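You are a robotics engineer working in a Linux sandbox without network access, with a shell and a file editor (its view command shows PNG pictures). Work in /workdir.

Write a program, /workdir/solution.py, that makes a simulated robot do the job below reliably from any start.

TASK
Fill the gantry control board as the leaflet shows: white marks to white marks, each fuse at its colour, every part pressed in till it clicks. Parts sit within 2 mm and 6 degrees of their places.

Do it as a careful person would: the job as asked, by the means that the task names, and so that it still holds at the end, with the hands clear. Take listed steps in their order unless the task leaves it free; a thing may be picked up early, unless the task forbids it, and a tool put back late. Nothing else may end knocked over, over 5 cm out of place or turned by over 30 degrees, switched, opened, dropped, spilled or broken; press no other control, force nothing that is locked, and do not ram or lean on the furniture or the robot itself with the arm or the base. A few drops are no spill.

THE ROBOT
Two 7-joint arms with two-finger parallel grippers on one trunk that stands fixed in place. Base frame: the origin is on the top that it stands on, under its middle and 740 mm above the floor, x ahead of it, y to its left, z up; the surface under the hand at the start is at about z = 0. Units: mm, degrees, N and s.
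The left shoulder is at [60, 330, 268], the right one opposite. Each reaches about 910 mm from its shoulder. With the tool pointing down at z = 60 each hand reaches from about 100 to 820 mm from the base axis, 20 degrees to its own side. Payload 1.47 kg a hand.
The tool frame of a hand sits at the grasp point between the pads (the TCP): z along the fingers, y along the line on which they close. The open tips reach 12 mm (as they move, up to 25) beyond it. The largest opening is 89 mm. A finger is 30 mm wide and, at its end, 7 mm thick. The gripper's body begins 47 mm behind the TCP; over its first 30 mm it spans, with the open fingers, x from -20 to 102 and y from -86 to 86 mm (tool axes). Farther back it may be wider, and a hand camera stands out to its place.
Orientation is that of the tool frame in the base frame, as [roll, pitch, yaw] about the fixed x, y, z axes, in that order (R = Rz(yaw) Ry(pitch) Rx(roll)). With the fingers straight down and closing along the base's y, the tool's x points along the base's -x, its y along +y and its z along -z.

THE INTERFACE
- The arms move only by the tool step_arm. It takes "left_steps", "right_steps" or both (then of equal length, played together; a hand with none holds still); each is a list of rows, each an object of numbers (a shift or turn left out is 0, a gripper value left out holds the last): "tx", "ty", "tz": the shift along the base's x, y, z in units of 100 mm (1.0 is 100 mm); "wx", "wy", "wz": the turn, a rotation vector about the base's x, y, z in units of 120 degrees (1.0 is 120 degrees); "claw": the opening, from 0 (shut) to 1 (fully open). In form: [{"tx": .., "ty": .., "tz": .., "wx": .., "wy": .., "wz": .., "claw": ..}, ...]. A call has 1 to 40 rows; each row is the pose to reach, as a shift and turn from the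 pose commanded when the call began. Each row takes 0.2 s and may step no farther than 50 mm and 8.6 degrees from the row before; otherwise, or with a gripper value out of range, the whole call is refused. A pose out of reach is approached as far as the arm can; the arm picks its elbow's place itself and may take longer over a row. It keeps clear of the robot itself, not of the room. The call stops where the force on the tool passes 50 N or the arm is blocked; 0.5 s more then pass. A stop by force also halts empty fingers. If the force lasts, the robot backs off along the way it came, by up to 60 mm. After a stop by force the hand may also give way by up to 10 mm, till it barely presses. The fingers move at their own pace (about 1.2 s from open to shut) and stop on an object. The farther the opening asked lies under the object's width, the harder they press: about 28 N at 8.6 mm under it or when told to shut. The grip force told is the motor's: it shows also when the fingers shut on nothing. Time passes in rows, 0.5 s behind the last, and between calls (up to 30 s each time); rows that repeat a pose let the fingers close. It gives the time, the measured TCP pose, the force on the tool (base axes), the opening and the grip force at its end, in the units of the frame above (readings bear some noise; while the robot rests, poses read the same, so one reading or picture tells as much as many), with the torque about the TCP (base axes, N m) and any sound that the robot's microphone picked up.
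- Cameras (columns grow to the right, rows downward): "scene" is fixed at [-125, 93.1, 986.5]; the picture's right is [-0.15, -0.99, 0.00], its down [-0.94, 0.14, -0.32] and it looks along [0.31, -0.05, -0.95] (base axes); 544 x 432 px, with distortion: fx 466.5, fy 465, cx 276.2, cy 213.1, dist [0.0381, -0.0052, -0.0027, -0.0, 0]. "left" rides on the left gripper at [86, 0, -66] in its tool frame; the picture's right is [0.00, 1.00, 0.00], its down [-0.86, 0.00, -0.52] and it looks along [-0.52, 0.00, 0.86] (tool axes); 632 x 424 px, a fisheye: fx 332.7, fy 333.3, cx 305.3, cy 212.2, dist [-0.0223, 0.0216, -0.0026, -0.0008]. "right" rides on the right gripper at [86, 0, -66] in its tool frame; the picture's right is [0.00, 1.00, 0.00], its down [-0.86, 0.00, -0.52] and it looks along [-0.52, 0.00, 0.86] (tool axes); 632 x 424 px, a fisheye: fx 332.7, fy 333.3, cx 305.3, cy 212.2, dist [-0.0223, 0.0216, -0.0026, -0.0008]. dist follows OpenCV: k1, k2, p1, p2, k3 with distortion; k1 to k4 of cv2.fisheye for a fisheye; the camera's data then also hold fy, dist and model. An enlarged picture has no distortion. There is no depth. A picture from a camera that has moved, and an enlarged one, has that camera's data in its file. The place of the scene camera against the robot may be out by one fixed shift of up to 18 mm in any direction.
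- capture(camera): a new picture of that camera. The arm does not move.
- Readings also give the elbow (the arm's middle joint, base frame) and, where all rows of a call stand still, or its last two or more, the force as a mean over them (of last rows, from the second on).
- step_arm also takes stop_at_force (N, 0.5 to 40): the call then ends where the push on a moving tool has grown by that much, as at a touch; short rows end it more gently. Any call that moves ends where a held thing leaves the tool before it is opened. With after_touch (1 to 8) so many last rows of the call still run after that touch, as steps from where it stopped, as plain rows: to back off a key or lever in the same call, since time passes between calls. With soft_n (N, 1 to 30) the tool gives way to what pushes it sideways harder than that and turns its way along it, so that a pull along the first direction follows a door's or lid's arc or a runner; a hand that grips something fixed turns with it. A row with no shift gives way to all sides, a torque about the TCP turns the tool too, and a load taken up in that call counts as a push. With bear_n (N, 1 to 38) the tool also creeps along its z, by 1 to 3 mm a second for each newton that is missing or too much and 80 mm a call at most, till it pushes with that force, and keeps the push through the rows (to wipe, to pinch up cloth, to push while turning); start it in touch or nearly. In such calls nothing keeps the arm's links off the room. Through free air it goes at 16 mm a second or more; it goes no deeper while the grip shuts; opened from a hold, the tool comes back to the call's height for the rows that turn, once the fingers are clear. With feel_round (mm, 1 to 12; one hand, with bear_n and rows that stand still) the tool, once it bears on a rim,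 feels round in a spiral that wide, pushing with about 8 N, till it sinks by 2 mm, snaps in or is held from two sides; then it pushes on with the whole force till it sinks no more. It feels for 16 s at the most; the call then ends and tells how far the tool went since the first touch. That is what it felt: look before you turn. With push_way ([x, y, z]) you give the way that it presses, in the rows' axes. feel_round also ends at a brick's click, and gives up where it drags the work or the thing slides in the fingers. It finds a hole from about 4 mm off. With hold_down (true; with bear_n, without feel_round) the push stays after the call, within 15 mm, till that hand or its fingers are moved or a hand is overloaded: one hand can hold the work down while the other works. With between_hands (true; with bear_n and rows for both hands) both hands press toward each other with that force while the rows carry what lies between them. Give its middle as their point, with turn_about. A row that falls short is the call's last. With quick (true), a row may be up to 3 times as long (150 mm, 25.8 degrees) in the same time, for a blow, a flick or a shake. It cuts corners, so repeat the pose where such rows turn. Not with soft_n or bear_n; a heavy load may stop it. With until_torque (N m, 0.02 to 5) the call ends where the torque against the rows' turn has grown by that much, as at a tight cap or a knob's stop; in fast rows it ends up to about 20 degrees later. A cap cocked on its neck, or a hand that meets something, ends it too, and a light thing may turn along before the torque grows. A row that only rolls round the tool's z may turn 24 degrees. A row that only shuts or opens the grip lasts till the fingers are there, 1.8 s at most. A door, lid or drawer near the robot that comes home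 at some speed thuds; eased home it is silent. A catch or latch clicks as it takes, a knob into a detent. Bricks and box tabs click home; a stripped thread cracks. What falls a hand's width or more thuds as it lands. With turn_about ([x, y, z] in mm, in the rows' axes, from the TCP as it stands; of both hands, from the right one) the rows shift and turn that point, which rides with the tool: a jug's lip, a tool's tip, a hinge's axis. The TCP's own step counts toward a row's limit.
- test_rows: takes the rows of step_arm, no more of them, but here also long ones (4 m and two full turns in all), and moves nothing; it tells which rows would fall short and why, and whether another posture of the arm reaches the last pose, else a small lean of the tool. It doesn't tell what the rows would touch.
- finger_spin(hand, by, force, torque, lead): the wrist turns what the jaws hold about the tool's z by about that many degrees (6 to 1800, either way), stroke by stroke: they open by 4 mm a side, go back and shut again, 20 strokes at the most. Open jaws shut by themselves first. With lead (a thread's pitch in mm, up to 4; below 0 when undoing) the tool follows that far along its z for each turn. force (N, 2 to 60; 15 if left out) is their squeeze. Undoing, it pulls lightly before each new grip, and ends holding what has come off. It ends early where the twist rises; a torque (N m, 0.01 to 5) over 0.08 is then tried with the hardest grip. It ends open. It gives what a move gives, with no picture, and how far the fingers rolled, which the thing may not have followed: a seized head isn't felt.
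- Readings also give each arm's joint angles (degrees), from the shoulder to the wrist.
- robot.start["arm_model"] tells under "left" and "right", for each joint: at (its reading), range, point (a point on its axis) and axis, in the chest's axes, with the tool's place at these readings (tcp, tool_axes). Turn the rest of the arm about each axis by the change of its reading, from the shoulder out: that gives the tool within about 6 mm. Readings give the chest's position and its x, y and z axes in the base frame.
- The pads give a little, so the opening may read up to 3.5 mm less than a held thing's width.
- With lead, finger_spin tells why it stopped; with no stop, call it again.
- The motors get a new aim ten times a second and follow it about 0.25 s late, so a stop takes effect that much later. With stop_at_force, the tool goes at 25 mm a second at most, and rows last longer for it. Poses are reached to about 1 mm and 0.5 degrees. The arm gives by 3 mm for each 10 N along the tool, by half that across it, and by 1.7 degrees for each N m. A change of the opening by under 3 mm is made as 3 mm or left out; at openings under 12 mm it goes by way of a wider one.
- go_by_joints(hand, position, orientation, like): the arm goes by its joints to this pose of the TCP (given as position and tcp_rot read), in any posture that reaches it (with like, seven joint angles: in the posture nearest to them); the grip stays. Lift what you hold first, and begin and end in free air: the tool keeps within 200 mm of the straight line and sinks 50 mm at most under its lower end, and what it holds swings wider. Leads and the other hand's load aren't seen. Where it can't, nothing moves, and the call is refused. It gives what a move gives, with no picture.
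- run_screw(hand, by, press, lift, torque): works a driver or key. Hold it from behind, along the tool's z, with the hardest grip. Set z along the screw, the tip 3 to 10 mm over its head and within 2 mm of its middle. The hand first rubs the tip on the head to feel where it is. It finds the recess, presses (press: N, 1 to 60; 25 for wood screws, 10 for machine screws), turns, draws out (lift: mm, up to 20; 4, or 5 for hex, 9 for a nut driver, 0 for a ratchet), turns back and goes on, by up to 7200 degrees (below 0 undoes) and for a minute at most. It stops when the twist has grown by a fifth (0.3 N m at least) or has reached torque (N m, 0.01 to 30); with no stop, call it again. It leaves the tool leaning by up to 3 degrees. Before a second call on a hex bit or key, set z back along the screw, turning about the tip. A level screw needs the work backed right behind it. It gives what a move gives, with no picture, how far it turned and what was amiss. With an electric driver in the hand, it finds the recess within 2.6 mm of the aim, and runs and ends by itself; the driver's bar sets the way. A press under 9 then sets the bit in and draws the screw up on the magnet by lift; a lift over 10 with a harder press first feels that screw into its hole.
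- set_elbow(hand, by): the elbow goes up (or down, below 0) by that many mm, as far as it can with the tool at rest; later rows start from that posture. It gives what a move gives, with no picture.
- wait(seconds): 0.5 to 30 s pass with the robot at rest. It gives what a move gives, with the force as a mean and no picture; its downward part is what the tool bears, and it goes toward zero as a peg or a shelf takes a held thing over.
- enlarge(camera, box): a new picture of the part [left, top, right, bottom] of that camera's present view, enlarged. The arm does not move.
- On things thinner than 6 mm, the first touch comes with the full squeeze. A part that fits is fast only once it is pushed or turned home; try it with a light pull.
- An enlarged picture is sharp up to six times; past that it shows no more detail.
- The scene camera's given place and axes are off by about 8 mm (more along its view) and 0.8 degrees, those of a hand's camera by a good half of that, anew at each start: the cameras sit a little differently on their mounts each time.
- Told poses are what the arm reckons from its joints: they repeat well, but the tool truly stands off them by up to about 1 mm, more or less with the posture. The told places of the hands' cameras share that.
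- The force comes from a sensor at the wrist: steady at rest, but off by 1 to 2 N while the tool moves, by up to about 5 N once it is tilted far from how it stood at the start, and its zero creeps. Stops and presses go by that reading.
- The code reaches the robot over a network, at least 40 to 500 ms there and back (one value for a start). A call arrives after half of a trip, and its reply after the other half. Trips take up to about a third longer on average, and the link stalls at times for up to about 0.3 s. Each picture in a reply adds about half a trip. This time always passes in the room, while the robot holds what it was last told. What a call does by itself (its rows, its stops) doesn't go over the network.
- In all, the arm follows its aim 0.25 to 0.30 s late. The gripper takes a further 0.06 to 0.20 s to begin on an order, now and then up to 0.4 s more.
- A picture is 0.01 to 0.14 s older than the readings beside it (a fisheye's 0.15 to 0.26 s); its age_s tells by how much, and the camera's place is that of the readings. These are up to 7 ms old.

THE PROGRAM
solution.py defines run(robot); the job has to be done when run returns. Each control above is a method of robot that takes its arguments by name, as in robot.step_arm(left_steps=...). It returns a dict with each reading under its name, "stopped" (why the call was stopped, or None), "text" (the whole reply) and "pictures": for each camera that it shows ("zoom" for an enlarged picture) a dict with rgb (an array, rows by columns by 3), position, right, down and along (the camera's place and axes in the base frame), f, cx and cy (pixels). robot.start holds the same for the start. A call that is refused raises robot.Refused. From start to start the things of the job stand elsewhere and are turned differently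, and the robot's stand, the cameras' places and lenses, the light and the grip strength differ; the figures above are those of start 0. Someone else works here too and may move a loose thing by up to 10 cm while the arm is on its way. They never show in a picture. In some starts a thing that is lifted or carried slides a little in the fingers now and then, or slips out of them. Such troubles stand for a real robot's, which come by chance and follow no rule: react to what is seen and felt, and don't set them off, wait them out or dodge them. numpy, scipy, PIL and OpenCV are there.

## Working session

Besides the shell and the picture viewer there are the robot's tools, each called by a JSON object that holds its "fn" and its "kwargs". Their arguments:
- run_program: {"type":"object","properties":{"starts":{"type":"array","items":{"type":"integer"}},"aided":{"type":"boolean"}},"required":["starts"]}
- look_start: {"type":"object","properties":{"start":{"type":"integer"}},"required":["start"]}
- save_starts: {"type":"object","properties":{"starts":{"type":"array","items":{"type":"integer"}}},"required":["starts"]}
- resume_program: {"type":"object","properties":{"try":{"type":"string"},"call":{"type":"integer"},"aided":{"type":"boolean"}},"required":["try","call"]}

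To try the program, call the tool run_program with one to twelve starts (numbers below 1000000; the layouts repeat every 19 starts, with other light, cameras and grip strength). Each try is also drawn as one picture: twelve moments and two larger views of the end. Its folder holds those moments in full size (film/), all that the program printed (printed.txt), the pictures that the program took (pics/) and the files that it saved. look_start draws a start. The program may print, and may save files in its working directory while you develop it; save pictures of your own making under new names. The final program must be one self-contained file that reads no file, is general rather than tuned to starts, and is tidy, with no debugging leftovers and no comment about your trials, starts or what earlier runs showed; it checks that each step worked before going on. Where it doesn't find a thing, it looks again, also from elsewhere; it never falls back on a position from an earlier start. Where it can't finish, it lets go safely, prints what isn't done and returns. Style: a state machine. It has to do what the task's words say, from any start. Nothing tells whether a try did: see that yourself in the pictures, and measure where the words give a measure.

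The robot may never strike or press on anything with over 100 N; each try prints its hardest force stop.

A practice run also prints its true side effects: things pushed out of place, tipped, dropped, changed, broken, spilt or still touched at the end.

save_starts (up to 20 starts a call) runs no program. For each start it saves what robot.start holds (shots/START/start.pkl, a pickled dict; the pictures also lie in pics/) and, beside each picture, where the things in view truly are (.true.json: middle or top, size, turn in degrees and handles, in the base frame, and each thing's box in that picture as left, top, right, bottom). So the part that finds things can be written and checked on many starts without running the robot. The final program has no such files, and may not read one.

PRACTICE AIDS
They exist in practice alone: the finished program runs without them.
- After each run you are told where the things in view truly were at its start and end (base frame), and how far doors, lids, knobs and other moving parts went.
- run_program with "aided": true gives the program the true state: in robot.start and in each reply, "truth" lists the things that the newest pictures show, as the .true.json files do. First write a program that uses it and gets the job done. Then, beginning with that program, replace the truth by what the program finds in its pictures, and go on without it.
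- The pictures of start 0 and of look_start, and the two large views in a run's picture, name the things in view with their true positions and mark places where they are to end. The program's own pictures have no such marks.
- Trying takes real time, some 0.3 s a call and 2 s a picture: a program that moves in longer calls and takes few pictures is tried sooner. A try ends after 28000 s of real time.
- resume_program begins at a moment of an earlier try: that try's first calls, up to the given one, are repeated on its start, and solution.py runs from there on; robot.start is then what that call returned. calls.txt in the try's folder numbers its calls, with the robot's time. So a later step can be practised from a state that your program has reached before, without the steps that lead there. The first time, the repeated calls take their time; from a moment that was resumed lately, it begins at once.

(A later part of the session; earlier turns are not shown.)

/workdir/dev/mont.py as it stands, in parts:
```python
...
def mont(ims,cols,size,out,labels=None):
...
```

```bash
cd /workdir; cat dev/h.py dev/fb.py dev/fp.py dev/tab.py; cat solution.py; python dev/tab.py | head -60; ls runs runs/005_start4
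```

```text
import numpy as np, cv2, pickle, os
from scipy.spatial.transform import Rotation as Rot
def Rrpy(r): return Rot.from_euler('xyz',r,degrees=True).as_matrix()
def Rz(a): return Rot.from_euler('z',a,degrees=True).as_matrix()
def Ry(a): return Rot.from_euler('y',a,degrees=True).as_matrix()
def Rx(a): return Rot.from_euler('x',a,degrees=True).as_matrix()
DOWN=np.diag([-1.,1,-1])
CAM=np.array([86,0,-66.])
def project(p,X):
    X=np.atleast_2d(X)-p['position']
    c=np.stack([X@p['right'],X@p['down'],X@p['along']],1)
    if p.get('model')=='fisheye':
        r=np.hypot(c[:,0],c[:,1])+1e-9; t=np.arctan2(r,c[:,2]); k=p['dist']
        s=t*(1+k[0]*t**2+k[1]*t**4+k[2]*t**6+k[3]*t**8)/r
        x,y=c[:,0]*s,c[:,1]*s
    else:
        x,y=c[:,0]/c[:,2],c[:,1]/c[:,2]
        if 'dist' in p:
            k=p['dist'];r2=x*x+y*y;g=1+k[0]*r2+k[1]*r2*r2+k[4]*r2**3
            x,y=x*g+2*k[2]*x*y+k[3]*(r2+2*x*x),y*g+k[2]*(r2+2*y*y)+2*k[3]*x*y
    return np.stack([x*p['f']+p['cx'],y*p.get('fy',p['f'])+p['cy']],1)
class B:
    def __init__(s,robot):
        s.r=robot; s.last=dict(robot.start); s.log=[]
    def pose(s,h): return np.array(s.last[h+'_position'],float),Rrpy(s.last[h+'_tcp_rot'])
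    def upd(s,r):
        s.last.update(r); return r
    def rows(s,h,p,R,claw=None,step=45,turn=8,hold=0):
        p0,R0=s.pose(h); d=np.array(p,float)-p0; w=Rot.from_matrix(R@R0.T).as_rotvec(degrees=True)
        n=int(max(1,np.ceil(np.linalg.norm(d)/step),np.ceil(np.linalg.norm(w)/turn)))
        out=[]
        for i in list(range(1,n+1))+[n]*hold:
            a=d*i/n/100;b=w*i/n/120
            r=dict(tx=a[0],ty=a[1],tz=a[2],wx=b[0],wy=b[1],wz=b[2])
            r={k:float(v) for k,v in r.items()}
            if claw is not None: r['claw']=claw
            out.append(r)
        return out
    def move(s,h,p,R=None,claw=None,step=45,turn=8,hold=0,**k):
        if R is None: R=s.pose(h)[1]
        r=s.upd(s.r.step_arm(**{h+'_steps':s.rows(h,p,R,claw,step,turn,hold)},**k))
        if r['stopped']: print('STOP',r['stopped'])
        return r
    def cam(s,h):
        p,R=s.pose(h)
        a=np.array([-.52,0,.8542]);d=np.array([-.8542,0,-.52])
        c=dict(s.r.start['pictures'][h]) if h in s.r.start.get('pictures',{}) else dict(f=332.7,cx=305.3,cy=212.2,fy=333.3,dist=[-0.0223, 0.0216, -0.0026, -0.0008],model='fisheye')
        c.update(position=p+R@CAM,right=R[:,1],down=R@d,along=R@a); return c
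    def zoom(s,h,X,rad,tag=None):
        c=s.cam(h); u=project(c,X)[0]; r=rad*c['f']/np.linalg.norm(np.array(X)-c['position'])
        box=[int(max(0,u[0]-r)),int(max(0,u[1]-r)),int(min(632,u[0]+r)),int(min(424,u[1]+r))]
        p=s.r.enlarge(camera=h,box=box)['pictures']['zoom']
        s.log.append((tag,h,s.pose(h),p)); return p
    def cap(s,h,tag=None):
        p=s.r.capture(camera=h)['pictures'][h]; s.log.append((tag,h,s.pose(h),p)); return p
    def look(s,h,X,R,dist):
        a=R@np.array([-.52,0,.8542]); return s.move(h,np.array(X)-a*dist-R@CAM,R,hold=1)
    def save(s,n): pickle.dump(s.log,open(n,'wb'))
from fitdims import *
L=[l for l in pickle.load(open('/workdir/runs/005_start4/log.pkl','rb')) if l[0]=='board']
off=twist(np.array([-0.68,3.09,-0.87,-0.46,0.09,-0.17]))
views=[View(l[3],told_camera(l[3])@off) for l in L]
P=dict(z=10.6,L=160,W=238.7,ox=0,oy=0,mx=56,dx=5.5,rx=-48,fx=-50,cx=32,cy=-54,px=21,py=-98,y0=85,dy=48,ry=88,rdy=52,fy=-14,fdy=30,
 mh=9.7,ml=13,mw=24,dh=8,dl=25,dw=21,rh=11.7,rl=30,fh=12,fl=22,fw=8,ch=8.7,cr=10,ph=8,pl=46,pw=21,
 mm=11,dm=17,rm=19.3,pm=27.5,cm=15,fm=15.8,kw=21,kt=3.5,fkw=14,fkt=4.3,ckw=14.3,ckt=3,my0=85,
 rs=8.4,rs2=8.4,rs3=8.4,rs4=8.4,rsl=6.6,rsw=1.2,ds=7.5,dsl=20,dsw=2,ps=7.5,psl=40,fs=4.7,fsl=5.8,fsw=1.2)
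def make(p):
    s=Shape(); z=p['z']; g=type('o',(),p)
    s.box('green',about(g.L,g.ox),about(g.W,g.oy),(z-1.6,z),foot=False)
    for i in range(3):
        y=g.my0-i*g.dy
        s.box('green',about(g.ml,g.mx),about(g.mw,y),(z,z+g.mh),foot=False).mark('white',about(g.kt,g.mx-g.mm),about(g.kw,y),z)
        y=g.y0-i*g.dy
        s.box('black',about(g.dl,g.dx),about(g.dw,y),(z,z+g.dh),foot=False).mark('white',about(g.kt,g.dx-g.dm),about(g.kw,y),z)
        y=g.fy-i*g.fdy
        s.box('black',about(g.fl,g.fx),about(g.fw,y),(z,z+g.fh),foot=False).mark('red',about(g.fkt,g.fx-g.fm),about(g.fkw,y),z)
        for k in (-1,1): s.mark('black',about(g.fsl,g.fx+k*g.fs),about(g.fsw,y),z+g.fh-.5)
    for i in range(2):
        y=g.ry-i*g.rdy
        s.box('white',about(g.rl,g.rx),about(g.rl,y),(z,z+g.rh),foot=False).mark('white',about(g.kt,g.rx-g.rm),about(g.kw,y),z)
    s.cylinder('white',g.cr,(z,z+g.ch),(g.cx,g.cy),foot=False).mark('white',about(g.ckw,g.cx),about(g.ckt,g.cy-g.cm),z)
    s.box('black',about(g.pl,g.px),about(g.pw,g.py),(z,z+g.ph),foot=False).mark('white',about(g.kt,g.px-g.pm),about(g.kw,g.py),z)
    return s
free=[k for k in P if k not in('z','dx','y0','dy','rs','rs2','rs3','rs4','rsl','rsw','ds','dsl','dsw','ps','psl','fs','fsl','fsw')]
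T=shift(294,39.4,0)@turn(Z,.35)
P,poses=fit_dims(make,P,free,views,[T]*len(views),rounds=(2,1.5,1,.7,.5,.4,.3),spacing=1.5)
sh=make(P).finish(1.5)


def ortho(v,T,c,z,half,S=12):
    n=int(2*half*S); a=(n/2-np.arange(n))/S; gx,gy=np.meshgrid(c[0]+a,c[1]+a,indexing='ij')
    u=v.project(apply(T,np.c_[gx.ravel(),gy.ravel(),np.full(n*n,z)])).reshape(n,n,2)
    o=v.sample(v.rgb,u); o=(255*(o/255.)**.55).astype('u1')
    for k in range(-int(half),int(half)+1):
        j=int(round(n/2-k*S)); l=10 if k%5==0 else 4
        cv2.line(o,(j,0),(j,l),(255,255,0)); cv2.line(o,(0,j),(l,j),(255,255,0))
    return o
z=P['z']
ims=[ortho(views[2],poses[2],(-48.5,88),z+11.7,17),ortho(views[3],poses[3],(-50.5,-44),z+P['fh'],17),ortho(views[1],poses[1],(31.5,-54),z+8.7,17),ortho(views[0],poses[0],(55.5,37),z+9.7,17),ortho(views[0],poses[0],(5.5,85),z+7.7,17),ortho(views[1],poses[1],(11.5,-98),z+7.7,17)]
mont(ims,3,408,'/workdir/viz/a.png')
from fitdims import *
L=pickle.load(open('/workdir/runs/005_start4/log.pkl','rb'))
off={'right':twist(np.array([-0.68,3.09,-0.87,-0.46,0.09,-0.17])),'left':np.eye(4)}
def V(t): return [View(l[3],told_camera(l[3])@off[l[1]]) for l in L if l[0]==t]
def term(p):
    g=type('o',(),p); s=Shape()
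    s.box('green',about(13),about(22),(0,g.h),radius=.7)
    a,b,c=g.pl/2,g.pw/2,g.c
    s.prism('green',[(-a+g.px,-b),(a-c+g.px,-b),(a+g.px,-b+c),(a+g.px,b-c),(a-c+g.px,b),(-a+g.px,b)],g.h-24,0)
    s.mark('white',(g.m0,g.m1),about(g.mw),g.h).mark('white',-6.5,about(g.mw),(g.s0,g.s1),-1)
    for i in range(4):
        y=(i-1.5)*g.pitch
        s.mark('black',(g.k0,g.k1),about(g.kw,y),g.h).mark('black',6.5,about(g.kw,y),(g.w0,g.w1))
    return s
PT=dict(h=15,pl=7,pw=18,c=2.2,px=0,m0=-5.8,m1=-3.6,mw=19,s0=11,s1=14.2,pitch=5,k0=2.5,k1=5.5,kw=3.6,w0=3.5,w1=10.5)
def fuse(p):
    g=type('o',(),p); s=Shape(); s.box('blue',about(g.w),about(g.t),(0,g.h),radius=.5)
    for k in (-1,1): s.box('metal',about(g.bw,k*g.bx),about(.7),(-g.bl,0))
    return s
PF=dict(w=19,t=5,h=13,bw=5.2,bx=4.6,bl=7)
def cap(p):
    g=type('o',(),p); s=Shape(); s.cylinder('brown',g.r,(0,g.h),sides=36)
    s.cylinder('metal',g.r1,(-g.l,0),(0,g.y1),sides=8).cylinder('metal',g.r2,(-g.l,0),(0,-g.y2),sides=8)
    return s
PC=dict(r=9,h=31,r1=1.4,r2=.8,l=8,y1=4,y2=4)
def drv(p):
    g=type('o',(),p); s=Shape(); s.box('purple',about(g.l,g.ox),about(g.w),(g.z0,g.z1))
    s.box('blue',about(g.hl,g.hx),about(g.hw),(g.z1,g.h)).mark('white',(g.m0,g.m1),about(g.mw),g.z1)
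    for k in (-1,1): s.box('gold',about(g.pl),about(.7,k*g.py),(-6,0))
    return s
PD=dict(l=23,ox=0,w=20,z0=2.4,z1=4,hl=13,hx=1,hw=12,h=17,m0=-10.5,m1=-7.5,mw=12,pl=18.5,py=7.5)
def rel(p):
    g=type('o',(),p); s=Shape(); s.box('black',about(g.w),about(g.w),(0,g.h),radius=1.2).mark('white',(g.m0,g.m1),about(g.mw),g.h)
    for k in (-1,1): s.box('metal',about(6.3),about(.8,k*g.by),(g.h-35,0))
    s.box('metal',about(.8,g.bx),about(6.3),(g.h-35,0)).box('metal',about(6.3,-g.bx2),about(.8),(g.h-35,0))
    return s
PR=dict(w=27,h=26,m0=-12,m1=-8,mw=20,by=8.4,bx=8.4,bx2=8.4)
def proc(p):
    g=type('o',(),p); s=Shape(); s.box('blue',about(g.l),about(g.w),(g.z0,g.z1))
    s.box('metal',about(g.hl,g.hx),about(g.hw),(g.z1,g.h),radius=.5).mark('white',(g.m0,g.m1),about(g.mw),g.z1)
    s.box('metal',(g.u0,g.u1),about(g.uw),(g.z1,g.uh),radius=.8)
    for k in (-1,1): s.box('gold',about(g.pl),about(.7,k*g.py),(-6,0))
    return s
PP=dict(l=50,w=22,z0=2.4,z1=4,hl=26,hx=-1,hw=12,h=13,m0=-24,m1=-21,mw=12,u0=18,u1=24.5,uw=8,uh=7,pl=39,py=7.5)
def up(x,y,z,yaw): return shift(x,y,z)@turn(Z,yaw)
jobs=[('term',term,PT,[('term',up(426,-159,9,-23)),('tlie',shift(403,-23,6.5)@turn(Z,180)@turn(Y,-90)@shift(0,0,-3))]),
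('fuse',fuse,PF,[('fuse',shift(246,-140,2.5)@turn(Z,121)@axes(Y,X)@shift(0,0,-3))]),
('cap',cap,PC,[('cap',shift(438,-80,9)@turn(Z,-51)@turn(Y,90)@turn(Z,180)@turn(X,0)@turn(Z,-20)@shift(0,0,-11.5))]),
('drv',drv,PD,[('drv',up(368,275,6,-33))]),('relay',rel,PR,[('relay',up(301,215,9,-93))]),('proc',proc,PP,[('proc',up(483,329,6,230))])]
ims=[]
for name,mk,P,sets in jobs:
    views=[];poses=[]; sh=mk(P).finish(.7)
    for t,T in sets:
        for v in V(t)[:4]:
            best=max((fit_edges([v],sh,moved(T,d),spring([3,3,3],2),(2,1,.5)) for d in [np.array([a,b,0]) for a in (-4,-2,0,2,4) for b in (-4,-2,0,2,4)]),key=lambda f:f.support)
            views.append(v);poses.append(best.pose)
    print(name); free=[k for k in P if (name,k) not in (('drv','z1'),('drv','ox'),('proc','z1'),('fuse','w'),('cap','r'),('relay','w'),('drv','l'),('proc','l'))]
    P,poses=fit_dims(mk,P,free,views,poses,rounds=(1.2,.8,.6,.4,.3,.3),spacing=.7)
    sh=mk(P).finish(.7)
    sel=(1,3,5) if name=='term' else (0,2,3) if name=='cap' else (1,3)
    ims+=[draw(views[k],sh,poses[k])[::-1,::-1][90:540,90:540] for k in sel]
mont(ims,5,340,'/workdir/viz/b.png')
import json,pickle,numpy as np
for s in range(19):
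    d=pickle.load(open(f'shots/{s}/start.pkl','rb'))
    th={}
    for c in ['scene','left','right']:
        for t in json.load(open(f'shots/{s}/pics/000_{c}.true.json'))['things']:
            th[(t['name'],tuple(t['centre']))]=t
    print('==',s,'L',d['left_position'],'R',d['right_position'],'cam',d['pictures']['scene']['position'],d['pictures']['scene']['along'], d['chest position'])
    out=[]
    for k in sorted(th):
        t=th[k]
        out.append(f"{t['name'].split()[-1][:4]}{t['name'][0]}({t['centre'][0]:.0f},{t['centre'][1]:.0f},{t['centre'][2]:.0f};y{t['yaw']:.0f},t{t['tilt']})")
    print(' '.join(out))
import sys,os,time; sys.path.insert(0,'/workdir/dev')
from h import *
from kin0 import Kin
np.set_printoptions(suppress=True,precision=2,linewidth=150)
def run(robot):
    b=B(robot); t0=time.time()
    K={h:Kin(robot.start,h) for h in ('left','right')}
    def gq(h,q):
        p,R,_=K[h].fk(np.array(q,float))
        b.upd(robot.go_by_joints(hand=h,position=list(map(float,p)),orientation=list(Rot.from_matrix(R).as_euler('xyz',degrees=True)),like=list(map(float,q))))
        return p,R
    gq('left',[-20,-30,0,130,0,80,120]); p,R=gq('right',[55,10,0,130,0,40,-100])
    print('gj',b.pose('right')[0]-p,b.last['right_position'])
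    for k in range(3):
        b.upd(robot.wait(seconds=.5)); print(' w',b.pose('right')[0]-p)
    for d in ([0,0,-10],[0,0,-10],[.3,0,0],[.3,0,0],[.3,0,0],[0,.3,0],[0,-.6,0],[1,0,0],[-1,0,0],[0,0,-2],[0,0,-2],[0,0,-2],[0,0,6],[0,0,-6],[0,0,0],[0,0,0],[3,3,0],[0,0,30],[0,0,-30]):
        r=dict(tx=d[0]/100,ty=d[1]/100,tz=d[2]/100); p=p+d
        b.upd(robot.step_arm(right_steps=[r])); e=b.pose('right')[0]-p
        b.upd(robot.wait(seconds=.5)); print(d,e,b.pose('right')[0]-p,Rot.from_matrix(b.pose('right')[1]@R.T).as_rotvec(degrees=True))
    print(b.last['text'][-500:])
== 0 L [348.7, 177.6, 352.3] R [378.2, -101.2, 329.7] cam [-125.    93.1  986.5] [ 0.3127 -0.0466 -0.9487] [-0.0, -0.0, 267.9]
relab(147,31,18;y35,t0) relab(344,241,18;y-160,t0) fuseb(161,-231,3;y3,t90) modub(403,-5,10;y-108,t0) capab(410,-118,9;y-81,t90) leafc(569,52,133;y-90,t0) blocg(249,-136,12;y177,t0) blocg(399,-85,7;y83,t90) blocg(575,-215,12;y99,t0) holdp(335,-195,8;y-90,t0) drivp(84,151,12;y-47,t0) drivp(117,226,12;y-151,t0) drivp(259,252,12;y-65,t0) fuser(149,-100,3;y109,t90) piecw(380,-368,16;y96,t0) fusey(466,-212,3;y-87,t90)
== 1 L [388.0, 517.6, 255.8] R [462.3, 20.3, 298.8] cam [-257.9 -346.6 1061.8] [ 0.4696  0.4105 -0.7817] [-0.0, 0.1, 268.1]
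relab(325,470,18;y13,t0) relab(327,357,18;y24,t0) fuseb(294,-18,3;y7,t90) modub(224,374,10;y157,t0) capab(256,-31,9;y-1,t90) fland(352,700,26;y-80,t0) blocg(263,43,7;y-7,t90) blocg(273,-142,12;y102,t0) blocg(505,262,12;y79,t0) holdp(385,-45,8;y-90,t0) drivp(144,394,12;y19,t0) drivp(179,215,12;y16,t0) drivp(491,310,12;y-59,t0) fuser(219,42,3;y139,t90) disct(246,646,5;y-58,t0) fusey(201,-121,3;y-80,t90)
== 2 L [414.6, 205.1, 259.3] R [357.0, -161.0, 346.6] cam [ 83.1 727.  722. ] [ 0.2833 -0.6651 -0.691 ] [-0.1, -0.0, 268.1]
relab(297,292,18;y-50,t0) relab(311,236,18;y-142,t0) fuseb(364,-93,6;y90,t97) modub(337,373,10;y-17,t0) capab(456,-259,9;y26,t90) leafc(576,56,133;y-91,t0) blocg(140,-220,12;y13,t0) blocg(404,-42,12;y135,t0) blocg(411,86,12;y-14,t0) holdp(335,-195,8;y-90,t0) drivp(164,160,12;y71,t0) drivp(228,242,12;y150,t0) drivp(358,300,12;y-124,t0) fuser(230,-127,3;y-50,t90) piecw(380,-368,16;y96,t0) fusey(466,-204,3;y54,t90)
== 3 L [440.6, 254.5, 323.9] R [379.5, -96.5, 293.6] cam [-106.9  354.2  823.9] [ 0.4515 -0.2916 -0.8433] [-0.1, -0.1, 268.0]
relab(184,131,18;y30,t0) relab(370,276,18;y-155,t0) fuseb(434,-15,3;y-148,t90) modub(28,139,10;y153,t0) capab(406,-267,9;y-91,t90) leafc(579,36,133;y-90,t0) blocg(372,-113,7;y-177,t90) blocg(382,-160,12;y168,t0) blocg(391,22,12;y-139,t0) holdp(216,-232,8;y-64,t0) drivp(124,221,12;y46,t0) drivp(183,56,12;y-152,t0) drivp(441,289,12;y-100,t0) fuser(244,48,15;y84,t90) piecw(380,-368,16;y96,t0) fusey(237,-132,10;y159,t90)
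== 4 L [503.7, 358.9, 287.4] R [511.8, -60.8, 275.8] cam [-112.6   70.4 1002.6] [ 0.4462  0.0048 -0.8949] [-0.1, -0.0, 268.1]
relab(239,209,18;y-5,t0) relab(301,215,18;y177,t0) fuseb(246,-140,3;y121,t90) modub(483,329,10;y140,t0) capab(438,-80,9;y39,t90) leafc(577,33,133;y-90,t0) fland(302,550,26;y-80,t0) blocg(403,-23,7;y89,t90) blocg(426,-159,12;y-113,t0) blocg(449,-266,12;y97,t0) holdp(335,-195,8;y-90,t0) drivp(167,234,12;y119,t0) drivp(368,275,12;y-123,t0) drivp(424,258,12;y77,t0) fuser(132,13,3;y177,t90) fusey(153,-71,3;y-120,t90)
== 5 L [406.0, 223.6, 326.5] R [435.6, -155.6, 245.8] cam [-253.6 -459.8 1086.5] [ 0.4602  0.4115 -0.7867] [-0.0, 0.1, 267.9]
relab(233,235,18;y97,t0) relab(418,97,18;y-18,t0) fuseb(191,-156,3;y145,t90) modub(113,-18,10;y125,t0) capab(423,35,9;y-162,t90) leafc(573,78,133;y-92,t0) blocg(122,57,12;y-170,t0) blocg(201,-116,12;y-103,t0) blocg(442,-41,12;y-24,t0) holdp(388,-232,8;y-84,t0) drivp(193,296,12;y165,t0) drivp(355,313,12;y-16,t0) drivp(399,-83,12;y90,t0) fuser(327,-95,5;y90,t88) piecw(380,-368,16;y96,t0) fusey(435,-152,3;y-3,t90)
== 6 L [426.5, 180.1, 251.4] R [365.8, -141.8, 306.0] cam [-27.3  45.9 998.4] [ 0.2307 -0.0016 -0.973 ] [0.0, 0.1, 268.2]
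relab(155,27,18;y-21,t0) relab(198,-81,18;y177,t0) fuseb(413,-202,3;y91,t90) modub(541,209,10;y106,t0) capab(419,-38,9;y-120,t90) leafc(550,-50,133;y-93,t0) blocg(132,-108,12;y116,t0) blocg(176,-150,12;y30,t0) blocg(324,-305,12;y42,t0) holdp(333,-192,8;y-91,t0) drivp(276,260,12;y58,t0) drivp(302,203,12;y92,t0) drivp(377,206,12;y-88,t0) fuser(387,-124,12;y-158,t114) piecw(380,-368,16;y96,t0) fusey(412,-168,3;y-63,t90)
== 7 L [355.1, 164.9, 330.8] R [431.8, -167.2, 303.6] cam [-103.  -300.2  881.1] [ 0.3972  0.3795 -0.8356] [-0.1, 0.1, 267.9]
relab(221,237,18;y-107,t0) relab(360,256,18;y98,t0) fuseb(449,-230,3;y100,t90) modub(337,363,10;y-145,t0) capab(218,-111,9;y179,t90) leafc(621,48,133;y-91,t0) blocg(236,-298,12;y-48,t0) blocg(291,-161,12;y135,t0) blocg(475,-43,12;y38,t0) holdp(385,-195,8;y-90,t0) drivp(206,307,12;y-68,t0) drivp(276,221,12;y-140,t0) drivp(470,6,12;y-80,t0) fuser(511,-202,3;y-121,t90) piecw(430,-368,16;y96,t0) fusey(307,-258,3;y178,t90)
== 8 L [404.1, 451.7, 290.0] R [454.4, 85.6, 259.6] cam [-24.4 716.7 767.2] [ 0.4147 -0.5252 -0.7431] [0.2, 0.1, 267.8]
relab(150,402,18;y-94,t0) relab(319,431,18;y30,t0) fuseb(338,61,8;y90,t126) modub(434,384,10;y-53,t0) capab(202,-56,9;y170,t90) leafc(607,128,133;y-89,t0) fland(352,700,26;y-80,t0) blocg(240,47,12;y-63,t0) blocg(466,145,12;y179,t0) blocg(560,-120,12;y-26,t0) holdp(385,-45,8;y-90,t0) drivp(183,269,12;y-90,t0) drivp(245,354,12;y112,t0) drivp(334,371,12;y17,t0) fuser(401,76,15;y108,t90) fusey(461,87,3;y17,t90)
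== 9 L [358.7, 156.3, 335.3] R [425.2, -183.3, 296.2] cam [-71.2 129.2 928.7] [ 0.4301 -0.1313 -0.8932] [-0.1, 0.0, 268.1]
relab(172,221,18;y-2,t0) relab(417,238,18;y-179,t0) fuseb(155,-174,3;y-57,t90) modub(282,271,10;y-168,t0) capab(202,-239,9;y-26,t90) leafc(564,40,133;y-90,t0) blocg(84,-26,12;y-132,t0) blocg(265,-179,7;y-77,t90) blocg(413,-264,12;y-66,t0) holdp(335,-195,8;y-90,t0) drivp(327,309,12;y8,t0) drivp(393,114,12;y21,t0) drivp(403,-93,12;y169,t0) fuser(243,-75,15;y65,t90) piecw(380,-368,16;y96,t0) fusey(227,-146,3;y-110,t90)
== 10 L [508.8, 424.2, 269.2] R [390.1, -35.9, 332.5] cam [-204.9 -297.8  890.4] [ 0.4311  0.4867 -0.7598] [-0.0, 0.1, 268.0]
relab(122,221,18;y117,t0) relab(325,370,18;y136,t0) fuseb(171,-1,3;y95,t90) modub(144,126,10;y23,t0) capab(141,-6,9;y-86,t90) leafc(534,75,133;y-90,t0) fland(302,600,26;y-80,t0) blocg(233,-256,12;y-86,t0) blocg(403,-8,7;y101,t90) blocg(404,232,12;y-155,t0) holdp(335,-145,8;y-90,t0) drivp(219,368,12;y177,t0) drivp(367,296,12;y140,t0) drivp(505,360,12;y71,t0) fuser(350,-24,15;y87,t90) fusey(190,-140,3;y123,t90)
== 11 L [363.6, 146.2, 351.2] R [665.3, -330.0, 216.1] cam [  15.3 -469.2  917.3] [ 0.3612  0.5025 -0.7855] [-0.1, 0.2, 268.0]
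relab(113,258,18;y-75,t0) relab(179,64,18;y93,t0) fuseb(545,-214,3;y23,t90) modub(223,299,10;y61,t0) capab(233,1,9;y60,t90) blocg(396,-304,12;y160,t0) blocg(474,-51,12;y-173,t0) blocg(491,-273,12;y93,t0) holdp(399,-185,8;y-88,t0) piecp(390,-475,16;y176,t0) drivp(247,-29,12;y-146,t0) drivp(354,202,12;y-26,t0) drivp(503,283,12;y-67,t0) fuser(480,-141,3;y-176,t90) piecw(430,-368,16;y96,t0) fusey(375,-194,19;y-88,t0)
== 12 L [413.6, 489.4, 323.1] R [390.7, 32.0, 306.6] cam [-317.7 -351.4  662.1] [ 0.5155  0.6251 -0.5861] [0.1, -0.1, 268.1]
relab(278,496,18;y35,t0) relab(314,379,18;y16,t0) fuseb(345,81,3;y-89,t90) modub(54,448,10;y133,t0) capab(116,-93,9;y114,t90) leafc(504,207,133;y-88,t0) fland(252,700,26;y-80,t0) blocg(79,232,12;y113,t0) blocg(92,123,12;y-109,t0) blocg(143,65,7;y-80,t90) holdp(175,-41,8;y-65,t0) drivp(234,372,12;y-178,t0) drivp(322,439,12;y77,t0) drivp(361,370,12;y34,t0) fuser(300,58,7;y92,t64) fusey(235,-22,3;y36,t90)
== 13 L [423.8, 185.7, 270.1] R [360.1, -153.7, 349.1] cam [ 11.4  69.  955.6] [ 0.2789 -0.073  -0.9575] [0.0, -0.0, 268.1]
relab(272,268,18;y-168,t0) relab(426,201,18;y31,t0) fuseb(138,-130,3;y-20,t90) modub(90,59,10;y-105,t0) capab(414,-191,9;y23,t90) leafc(562,52,133;y-90,t0) blocg(102,-235,12;y-3,t0) blocg(203,-163,12;y-155,t0) blocg(432,-121,12;y-145,t0) holdp(335,-195,8;y-90,t0) drivp(153,86,12;y9,t0) drivp(186,209,12;y81,t0) drivp(351,304,12;y60,t0) fuser(212,-224,3;y-110,t90) piecw(380,-368,16;y96,t0) fusey(257,-310,3;y-146,t90)
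== 14 L [376.9, 108.3, 327.8] R [405.8, -222.4, 312.0] cam [118.4 681.6 700.7] [ 0.2825 -0.6835 -0.6731] [0.1, 0.0, 267.9]
relab(171,83,18;y-144,t0) relab(420,313,18;y136,t0) fuseb(259,-240,3;y-24,t90) modub(481,35,10;y-132,t0) capab(490,-221,9;y141,t90) leafc(630,51,133;y-91,t0) blocg(385,-107,12;y-46,t0) blocg(459,-65,12;y-29,t0) blocg(489,-269,12;y-50,t0) holdp(385,-195,8;y-90,t0) drivp(196,135,12;y-40,t0) drivp(290,300,12;y122,t0) drivp(403,250,12;y-115,t0) fuser(300,-148,3;y171,t90) piecw(430,-368,16;y96,t0) fusey(386,-297,3;y-99,t90)
== 15 L [376.7, 107.1, 332.6] R [446.1, -288.0, 242.5] cam [  -8.4  -81.4 1010.6] [ 0.2512  0.0964 -0.9631] [0.1, -0.1, 267.9]
relab(127,92,18;y164,t0) relab(237,321,18;y163,t0) fuseb(178,-307,3;y-52,t90) modub(441,43,10;y-45,t0) capab(402,-298,9;y85,t90) blocg(170,-125,12;y-2,t0) blocg(181,-62,7;y78,t90) blocg(440,-168,12;y-65,t0) holdp(335,-195,8;y-90,t0) piecp(340,-475,16;y176,t0) drivp(374,273,12;y-66,t0) drivp(394,204,12;y-146,t0) drivp(420,-102,12;y179,t0) fuser(246,-121,3;y126,t90) piecw(380,-368,16;y96,t0) fusey(160,-170,3;y-160,t90)
== 16 L [345.4, 308.4, 334.1] R [385.7, -71.5, 292.5] cam [-117.3 -224.   867.1] [ 0.4014  0.3531 -0.8451] [-0.2, 0.0, 268.1]
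relab(165,190,18;y-44,t0) relab(287,374,18;y-9,t0) fuseb(276,-107,3;y-175,t90) modub(227,193,10;y118,t0) capab(418,-182,9;y-5,t90) leafc(629,58,133;y-89,t0) blocg(142,-57,12;y7,t0) blocg(263,-175,12;y-77,t0) blocg(479,147,12;y111,t0) holdp(385,-95,8;y-90,t0) drivp(176,75,12;y-64,t0) drivp(349,328,12;y52,t0) drivp(383,435,12;y5,t0) fuser(273,56,15;y23,t90) piecw(430,-268,16;y96,t0) fusey(188,26,3;y-66,t90)
== 17 L [374.4, 272.6, 343.2] R [383.8, -72.8, 296.8] cam [-2.280e+01 -3.000e-01  1.001e+03] [ 0.3305  0.0772 -0.9406] [-0.2, -0.0, 268.0]
relab(286,344,18;y1,t0) relab(488,128,18;y33,t0) fuseb(464,-88,3;y-155,t90) modub(216,372,10;y-161,t0) capab(204,-135,9;y157,t90) leafc(628,125,133;y-92,t0) blocg(230,73,12;y-170,t0) blocg(252,-242,12;y-77,t0) blocg(547,-222,12;y-64,t0) holdp(385,-145,8;y-90,t0) drivp(188,178,12;y133,t0) drivp(363,260,12;y-98,t0) drivp(413,341,12;y-53,t0) fuser(300,-96,3;y21,t90) piecw(430,-318,16;y96,t0) fusey(361,-153,19;y-90,t0)
== 18 L [409.5, 493.2, 251.3] R [462.9, 5.2, 262.1] cam [  20.1  214.5 1016.5] [ 0.1984 -0.0265 -0.9798] [-0.2, 0.1, 268.1]
relab(229,318,18;y-4,t0) relab(340,401,18;y-38,t0) fuseb(330,-31,9;y-32,t138) modub(153,426,10;y-107,t0) capab(491,78,9;y56,t90) leafc(604,89,133;y-90,t0) fland(352,650,26;y-80,t0) blocg(172,81,12;y130,t0) blocg(187,-49,12;y-104,t0) blocg(464,-120,12;y-53,t0) holdp(385,-95,8;y-90,t0) drivp(178,349,12;y-52,t0) drivp(204,167,12;y4,t0) drivp(409,443,12;y10,t0) fuser(216,9,3;y142,t90) fusey(314,-110,3;y143,t90)
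runs:
002_start1
003_start4
004_start4
005_start4
006_start4
007_start4
008_start11
009_start11

runs/005_start4:
calls.txt
film
film.png
log.pkl
pics
printed.txt
solution.py
```

View /workdir/start0/pics/000_scene.png

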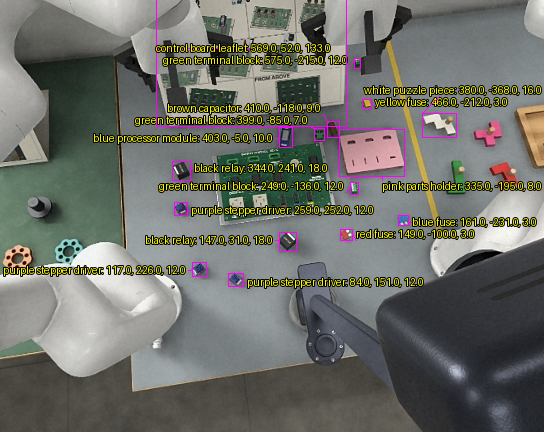

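```bash
cd /workdir; ls runs/003_start4/pics runs/004_start4/pics runs/002_start1 | head -80; ls viz; cat runs/005_start4/solution.py
```

```text
runs/002_start1:
pics

runs/003_start4/pics:
000_left.json
000_left.png
000_right.json
000_right.png
000_scene.json
000_scene.png
001_zoom.json
001_zoom.png
002_zoom.json
002_zoom.png
003_zoom.json
003_zoom.png
004_zoom.json
004_zoom.png
006_left.json
006_left.png
007_zoom.json
007_zoom.png

runs/004_start4/pics:
000_left.json
000_left.png
000_right.json
000_right.png
000_scene.json
000_scene.png
004_right.json
004_right.png
005_zoom.json
005_zoom.png
006_zoom.json
006_zoom.png
007_zoom.json
007_zoom.png
008_zoom.json
008_zoom.png
009_zoom.json
009_zoom.png
010_zoom.json
010_zoom.png
013_right.json
013_right.png
014_zoom.json
014_zoom.png
015_zoom.json
015_zoom.png
016_zoom.json
016_zoom.png
017_zoom.json
017_zoom.png
018_zoom.json
018_zoom.png
019_zoom.json
019_zoom.png
020_zoom.json
020_zoom.png
a.png
b.png
c.png
scenes0.png
scenes18.png
scenes9.png
import sys,os,time; sys.path.insert(0,'/workdir/dev')
from h import *
def run(robot):
    b=B(robot); t0=time.time()
    b.move('left',[350,450,350],DOWN)
    b.move('right',[380,-30,330],DOWN)
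    def views(h,X,tag,rad,yaws=(0,-60,60),d=190):
        b.look(h,X,DOWN@Ry(31),d); b.zoom(h,X,rad,tag)
        for y in yaws:
            b.look(h,X,Rz(y)@DOWN@Ry(-10),d+20); b.zoom(h,X,rad,tag)
    # board, for geometry
    for y,t,dx,dy in ((0,31,0,0),(40,10,0,0),(-40,10,0,0),(0,0,-20,0),(90,10,0,0),(0,40,0,0)):
        b.look('right',[290+dx,50+dy,10],Rz(y)@DOWN@Ry(t),260)
        for x in (325,255):
            for yy in (115,-15): b.zoom('right',[x,yy,15],70,'board')
    views('right',[403,-23,7],'tlie',25)
    views('right',[438,-80,9],'cap',28)
    views('right',[426,-159,12],'term',25,(0,-60,60,120))
    views('right',[335,-195,8],'holder',80,(0,))
    views('right',[246,-140,3],'fuse',22)
    b.move('right',[350,-250,300],DOWN)
    views('left',[368,275,12],'drv',25,(0,-60,-120,50))
    views('left',[301,215,18],'relay',30,(0,-60,-120,50))
    b.move('left',[400,329,250],DOWN)
    views('left',[483,329,10],'proc',35,(0,-45,-90,45))
    print(time.time()-t0)
    b.save('log.pkl')
```

```bash
cd /workdir; python -c "
import sys; sys.path.insert(0,'dev')
from mont import mont
import cv2
ims=[cv2.imread(f'runs/003_start4/pics/{n}_zoom.png')[...,::-1] for n in ('001','002','003','004','007')]+[cv2.imread('runs/003_start4/pics/006_left.png')[...,::-1]]
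mont(ims,3,600,'viz/a.png')
"; cat dev/mont.py
```

```text
import sys,pickle,numpy as np,cv2
def mont(ims,cols,size,out,labels=None):
    L=[]
    for k,i in enumerate(ims):
        s=size/max(i.shape[:2]); j=cv2.resize(i,None,fx=s,fy=s,interpolation=cv2.INTER_AREA if s<1 else cv2.INTER_CUBIC)
        if j.ndim==2: j=np.dstack([j]*3)
        c=np.zeros((size,size,3),np.uint8); c[:j.shape[0],:j.shape[1]]=j[:size,:size]
        if labels: cv2.putText(c,str(labels[k]),(3,14),0,0.45,(255,255,0),1)
        L.append(c)
    while len(L)%cols: L.append(np.zeros_like(L[0]))
    cv2.imwrite(out,np.vstack([np.hstack(L[i:i+cols]) for i in range(0,len(L),cols)])[:,:,::-1])
```

View /workdir/viz/a.png

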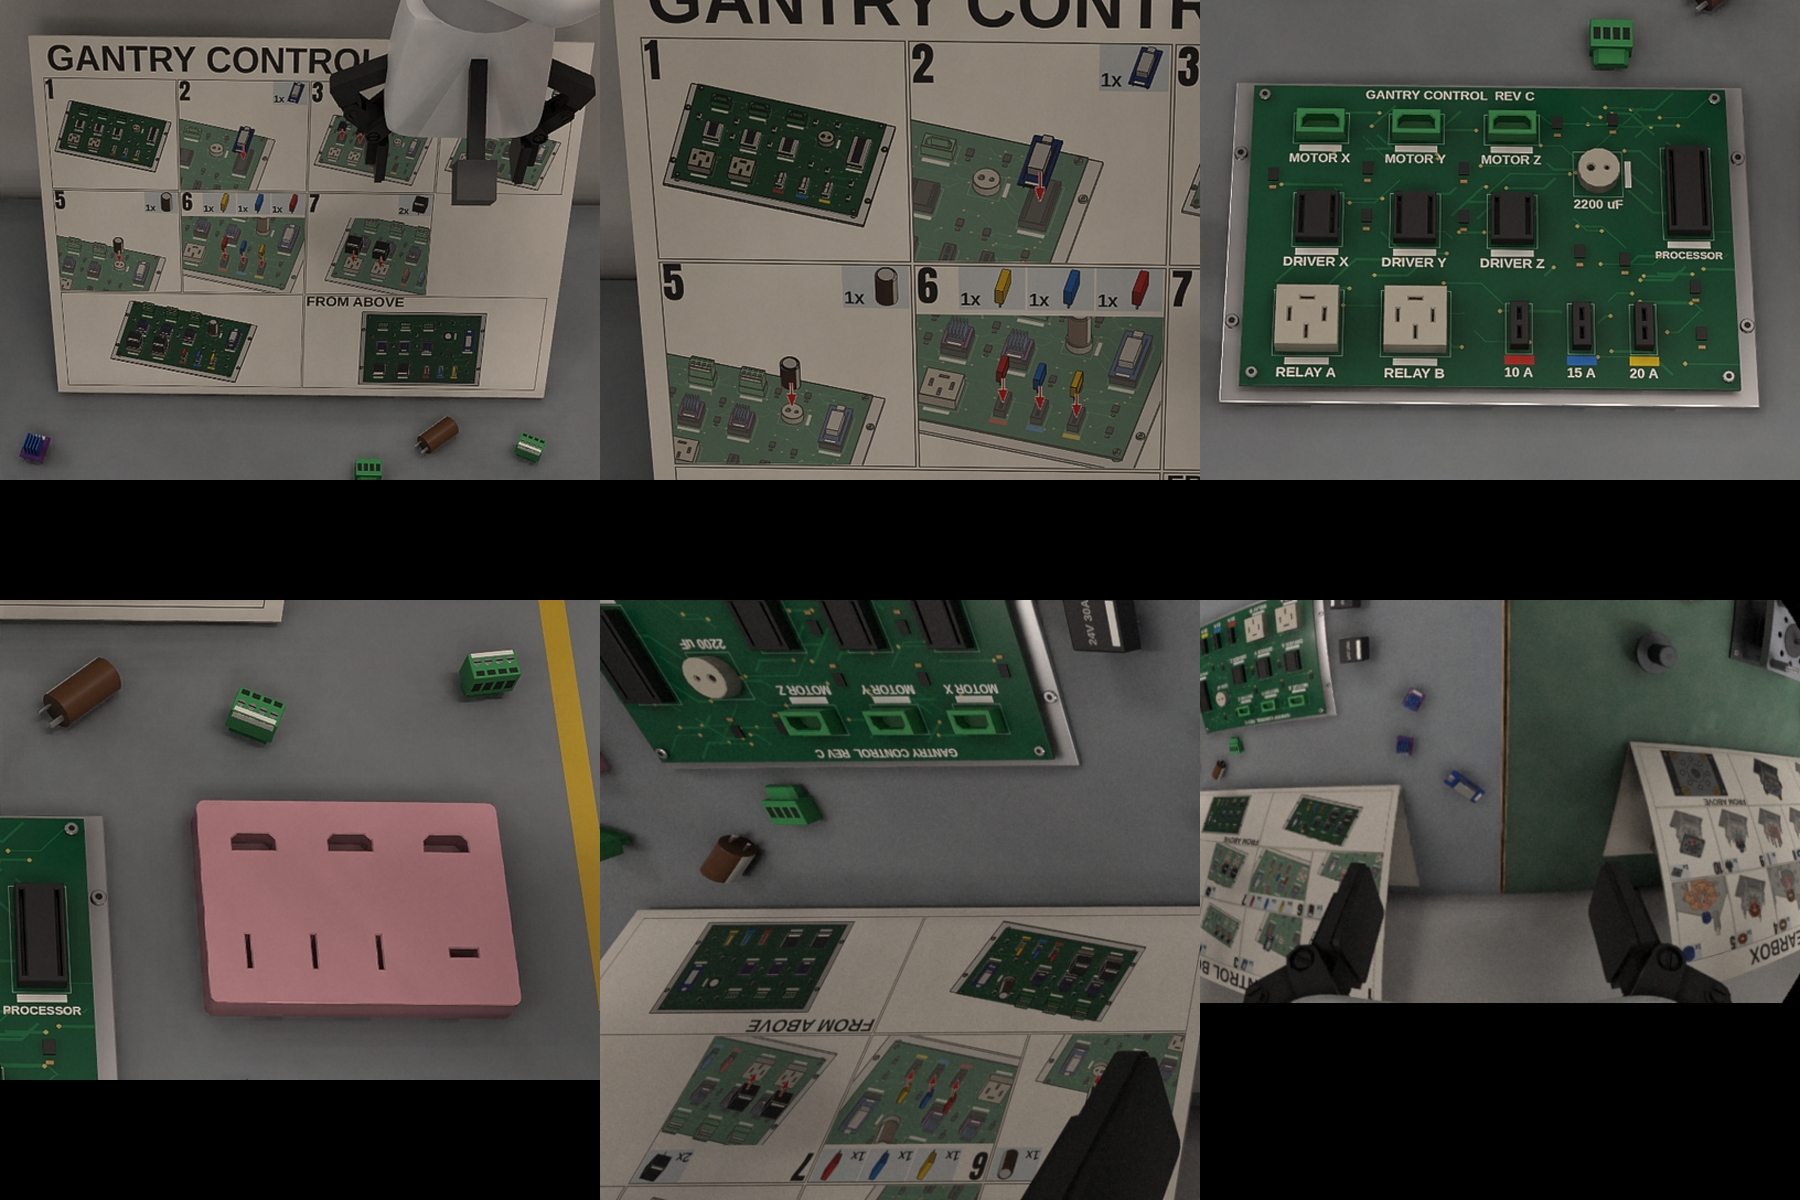

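```bash
cd /workdir; cat runs/009_start11/printed.txt; cat runs/009_start11/calls.txt | head -8; python - <<'E'
import pickle
d=pickle.load(open('shots/0/start.pkl','rb'))
print([k for k in d]); print(d['text'][:1500] if 'text' in d else '')
print({k:(v if k!='rgb' else v.shape) for k,v in d['pictures']['left'].items()})
print(d['arm_model']['left']['range'])
E
```

```text
gj [ 0.    0.07 -0.11] [322.7, 45.5, 88.1]
 w [ 0.1   0.07 -0.01]
 w [ 0.1   0.07 -0.01]
 w [ 0.1   0.07 -0.01]
[0, 0, -10] [-0.3  -0.33 -0.21] [-0.2  -0.33  0.09] [-0.23 -0.    0.2 ]
[0, 0, -10] [ 0.2   0.37 -0.11] [0.2  0.37 0.19] [-0.23 -0.    0.2 ]
[0.3, 0, 0] [-0.1   0.37  0.19] [-0.1   0.37  0.19] [-0.23 -0.    0.2 ]
[0.3, 0, 0] [ 0.3  -0.53  0.29] [ 0.3  -0.43  0.29] [-0.23 -0.    0.2 ]
[0.3, 0, 0] [ 0.   -0.43  0.29] [ 0.   -0.43  0.29] [-0.23 -0.    0.2 ]
[0, 0.3, 0] [0.5  0.27 0.19] [ 0.4   0.17 -0.01] [-0.23 -0.    0.2 ]
[0, -0.6, 0] [-0.1  -0.23 -0.01] [-0.1  -0.13  0.09] [-0.23 -0.    0.2 ]
[1, 0, 0] [0.4  0.07 0.19] [ 0.2   0.07 -0.01] [-0.23 -0.    0.2 ]
[-1, 0, 0] [-0.2  -0.03 -0.11] [ 0.1  -0.03 -0.01] [-0.23 -0.    0.2 ]
[0, 0, -2] [-0.4  -0.43 -0.01] [-0.4  -0.33  0.09] [-0.23 -0.    0.2 ]
[0, 0, -2] [-0.1  -0.03 -0.01] [-0.1  -0.03 -0.01] [-0.23 -0.    0.2 ]
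[0, 0, -2] [-0.1  -0.03 -0.01] [-0.2  -0.03 -0.01] [-0.23 -0.    0.2 ]
[0, 0, 6] [0.1  0.17 0.39] [-0.1  -0.13  0.09] [-0.23 -0.    0.2 ]
[0, 0, -6] [0.1  0.37 0.39] [0.   0.37 0.39] [-0.23 -0.    0.2 ]
[0, 0, 0] [0.   0.27 0.39] [0.   0.37 0.39] [-0.23 -0.    0.2 ]
[0, 0, 0] [0.   0.27 0.39] [0.   0.27 0.39] [-0.23 -0.    0.2 ]
[3, 3, 0] [ 0.   -0.53  0.29] [0.5  0.17 0.19] [-0.23 -0.    0.2 ]
[0, 0, 30] [-0.1  -0.33  0.19] [0.2  0.07 0.19] [-0.23 -0.    0.2 ]
[0, 0, -30] [0.6  0.37 0.49] [ 0.   -0.23  0.09] [-0.23 -0.    0.2 ]
 -30.1, 0.4, 130.1, 0.1, 79.9, 119.6]
left_elbow: [-35.0, 293.9, 547.8]
right_position: [326.6, 47.9, 62.3]
right_tcp_rot: [-179.8, 0.1, 155.2]
right_ft_force: [-0.2, 0.0, -0.1]
right_mean force: [-0.16, 0.0, -0.07]
right_wrist_torque: [0.0, -0.03, 0.0]
right_gripper_width: 88.8
right_grip_force: 0.0
right_joint angles: [51.4, 14.0, 3.4, 129.7, -1.6, 36.5, -99.2]
right_elbow: [133.8, -233.1, 540.1]
chest position: [-0.1, 0.2, 268.0]
chest axes: [[1.0, 0.0, 0.0], [0.0, 1.0, 0.0], [0.0, 0.0, 1.0]]
1 5.9 s go_by_joints
2 8.8 s go_by_joints
3 10.0 s wait
4 11.2 s wait
5 12.4 s wait
6 13.3 s step_arm
7 14.5 s wait
8 15.4 s step_arm
['stopped', 'text', 'time', 'left_position', 'left_tcp_rot', 'left_ft_force', 'left_wrist_torque', 'left_gripper_width', 'left_grip_force', 'left_joint angles', 'left_elbow', 'right_position', 'right_tcp_rot', 'right_ft_force', 'right_wrist_torque', 'right_gripper_width', 'right_grip_force', 'right_joint angles', 'right_elbow', 'chest position', 'chest axes', 'pictures', 'arm_model']
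time: 0.0
left_position: [348.7, 177.6, 352.3]
left_tcp_rot: [180.0, 0.0, 180.0]
left_ft_force: [0.0, 0.0, 0.0]
left_wrist_torque: [0.0, 0.0, 0.0]
left_gripper_width: 88.7
left_grip_force: 0.0
left_joint angles: [51.9, -31.0, -17.5, 123.6, -8.9, 86.3, -142.7]
left_elbow: [6.1, 424.9, 545.1]
right_position: [378.2, -101.2, 329.7]
right_tcp_rot: [-179.9, 0.2, -180.0]
right_ft_force: [0.0, 0.0, 0.0]
right_wrist_torque: [0.0, 0.0, 0.0]
right_gripper_width: 88.7
right_grip_force: 0.1
right_joint angles: [49.9, -17.4, -11.9, 117.6, -3.8, 79.4, -140.9]
right_elbow: [43.1, -366.0, 563.0]
chest position: [-0.0, -0.0, 267.9]
chest axes: [[1.0, 0.0, 0.0], [0.0, 1.0, 0.0], [0.0, 0.0, 1.0]]
{'position': array([262.8, 177.4, 418.5]), 'right': array([ 1.1e-03,  1.0e+00, -9.0e-04]), 'down': array([ 8.558e-01, -5.000e-04,  5.173e-01]), 'along': array([ 0.5173, -0.0012, -0.8558]), 'f': 332.7, 'cx': 305.3, 'cy': 212.2, 'fy': 333.3, 'dist': array([-0.0223,  0.0216, -0.0026, -0.0008]), 'model': 'fisheye', 'age_s': 0.155, 'rgb': (424, 632, 3)}
[[-175.0, 175.0], [-116.0, 118.0], [-175.0, 175.0], [-3.0, 181.0], [-175.0, 175.0], [-95.0, 178.0], [-175.0, 175.0]]
```

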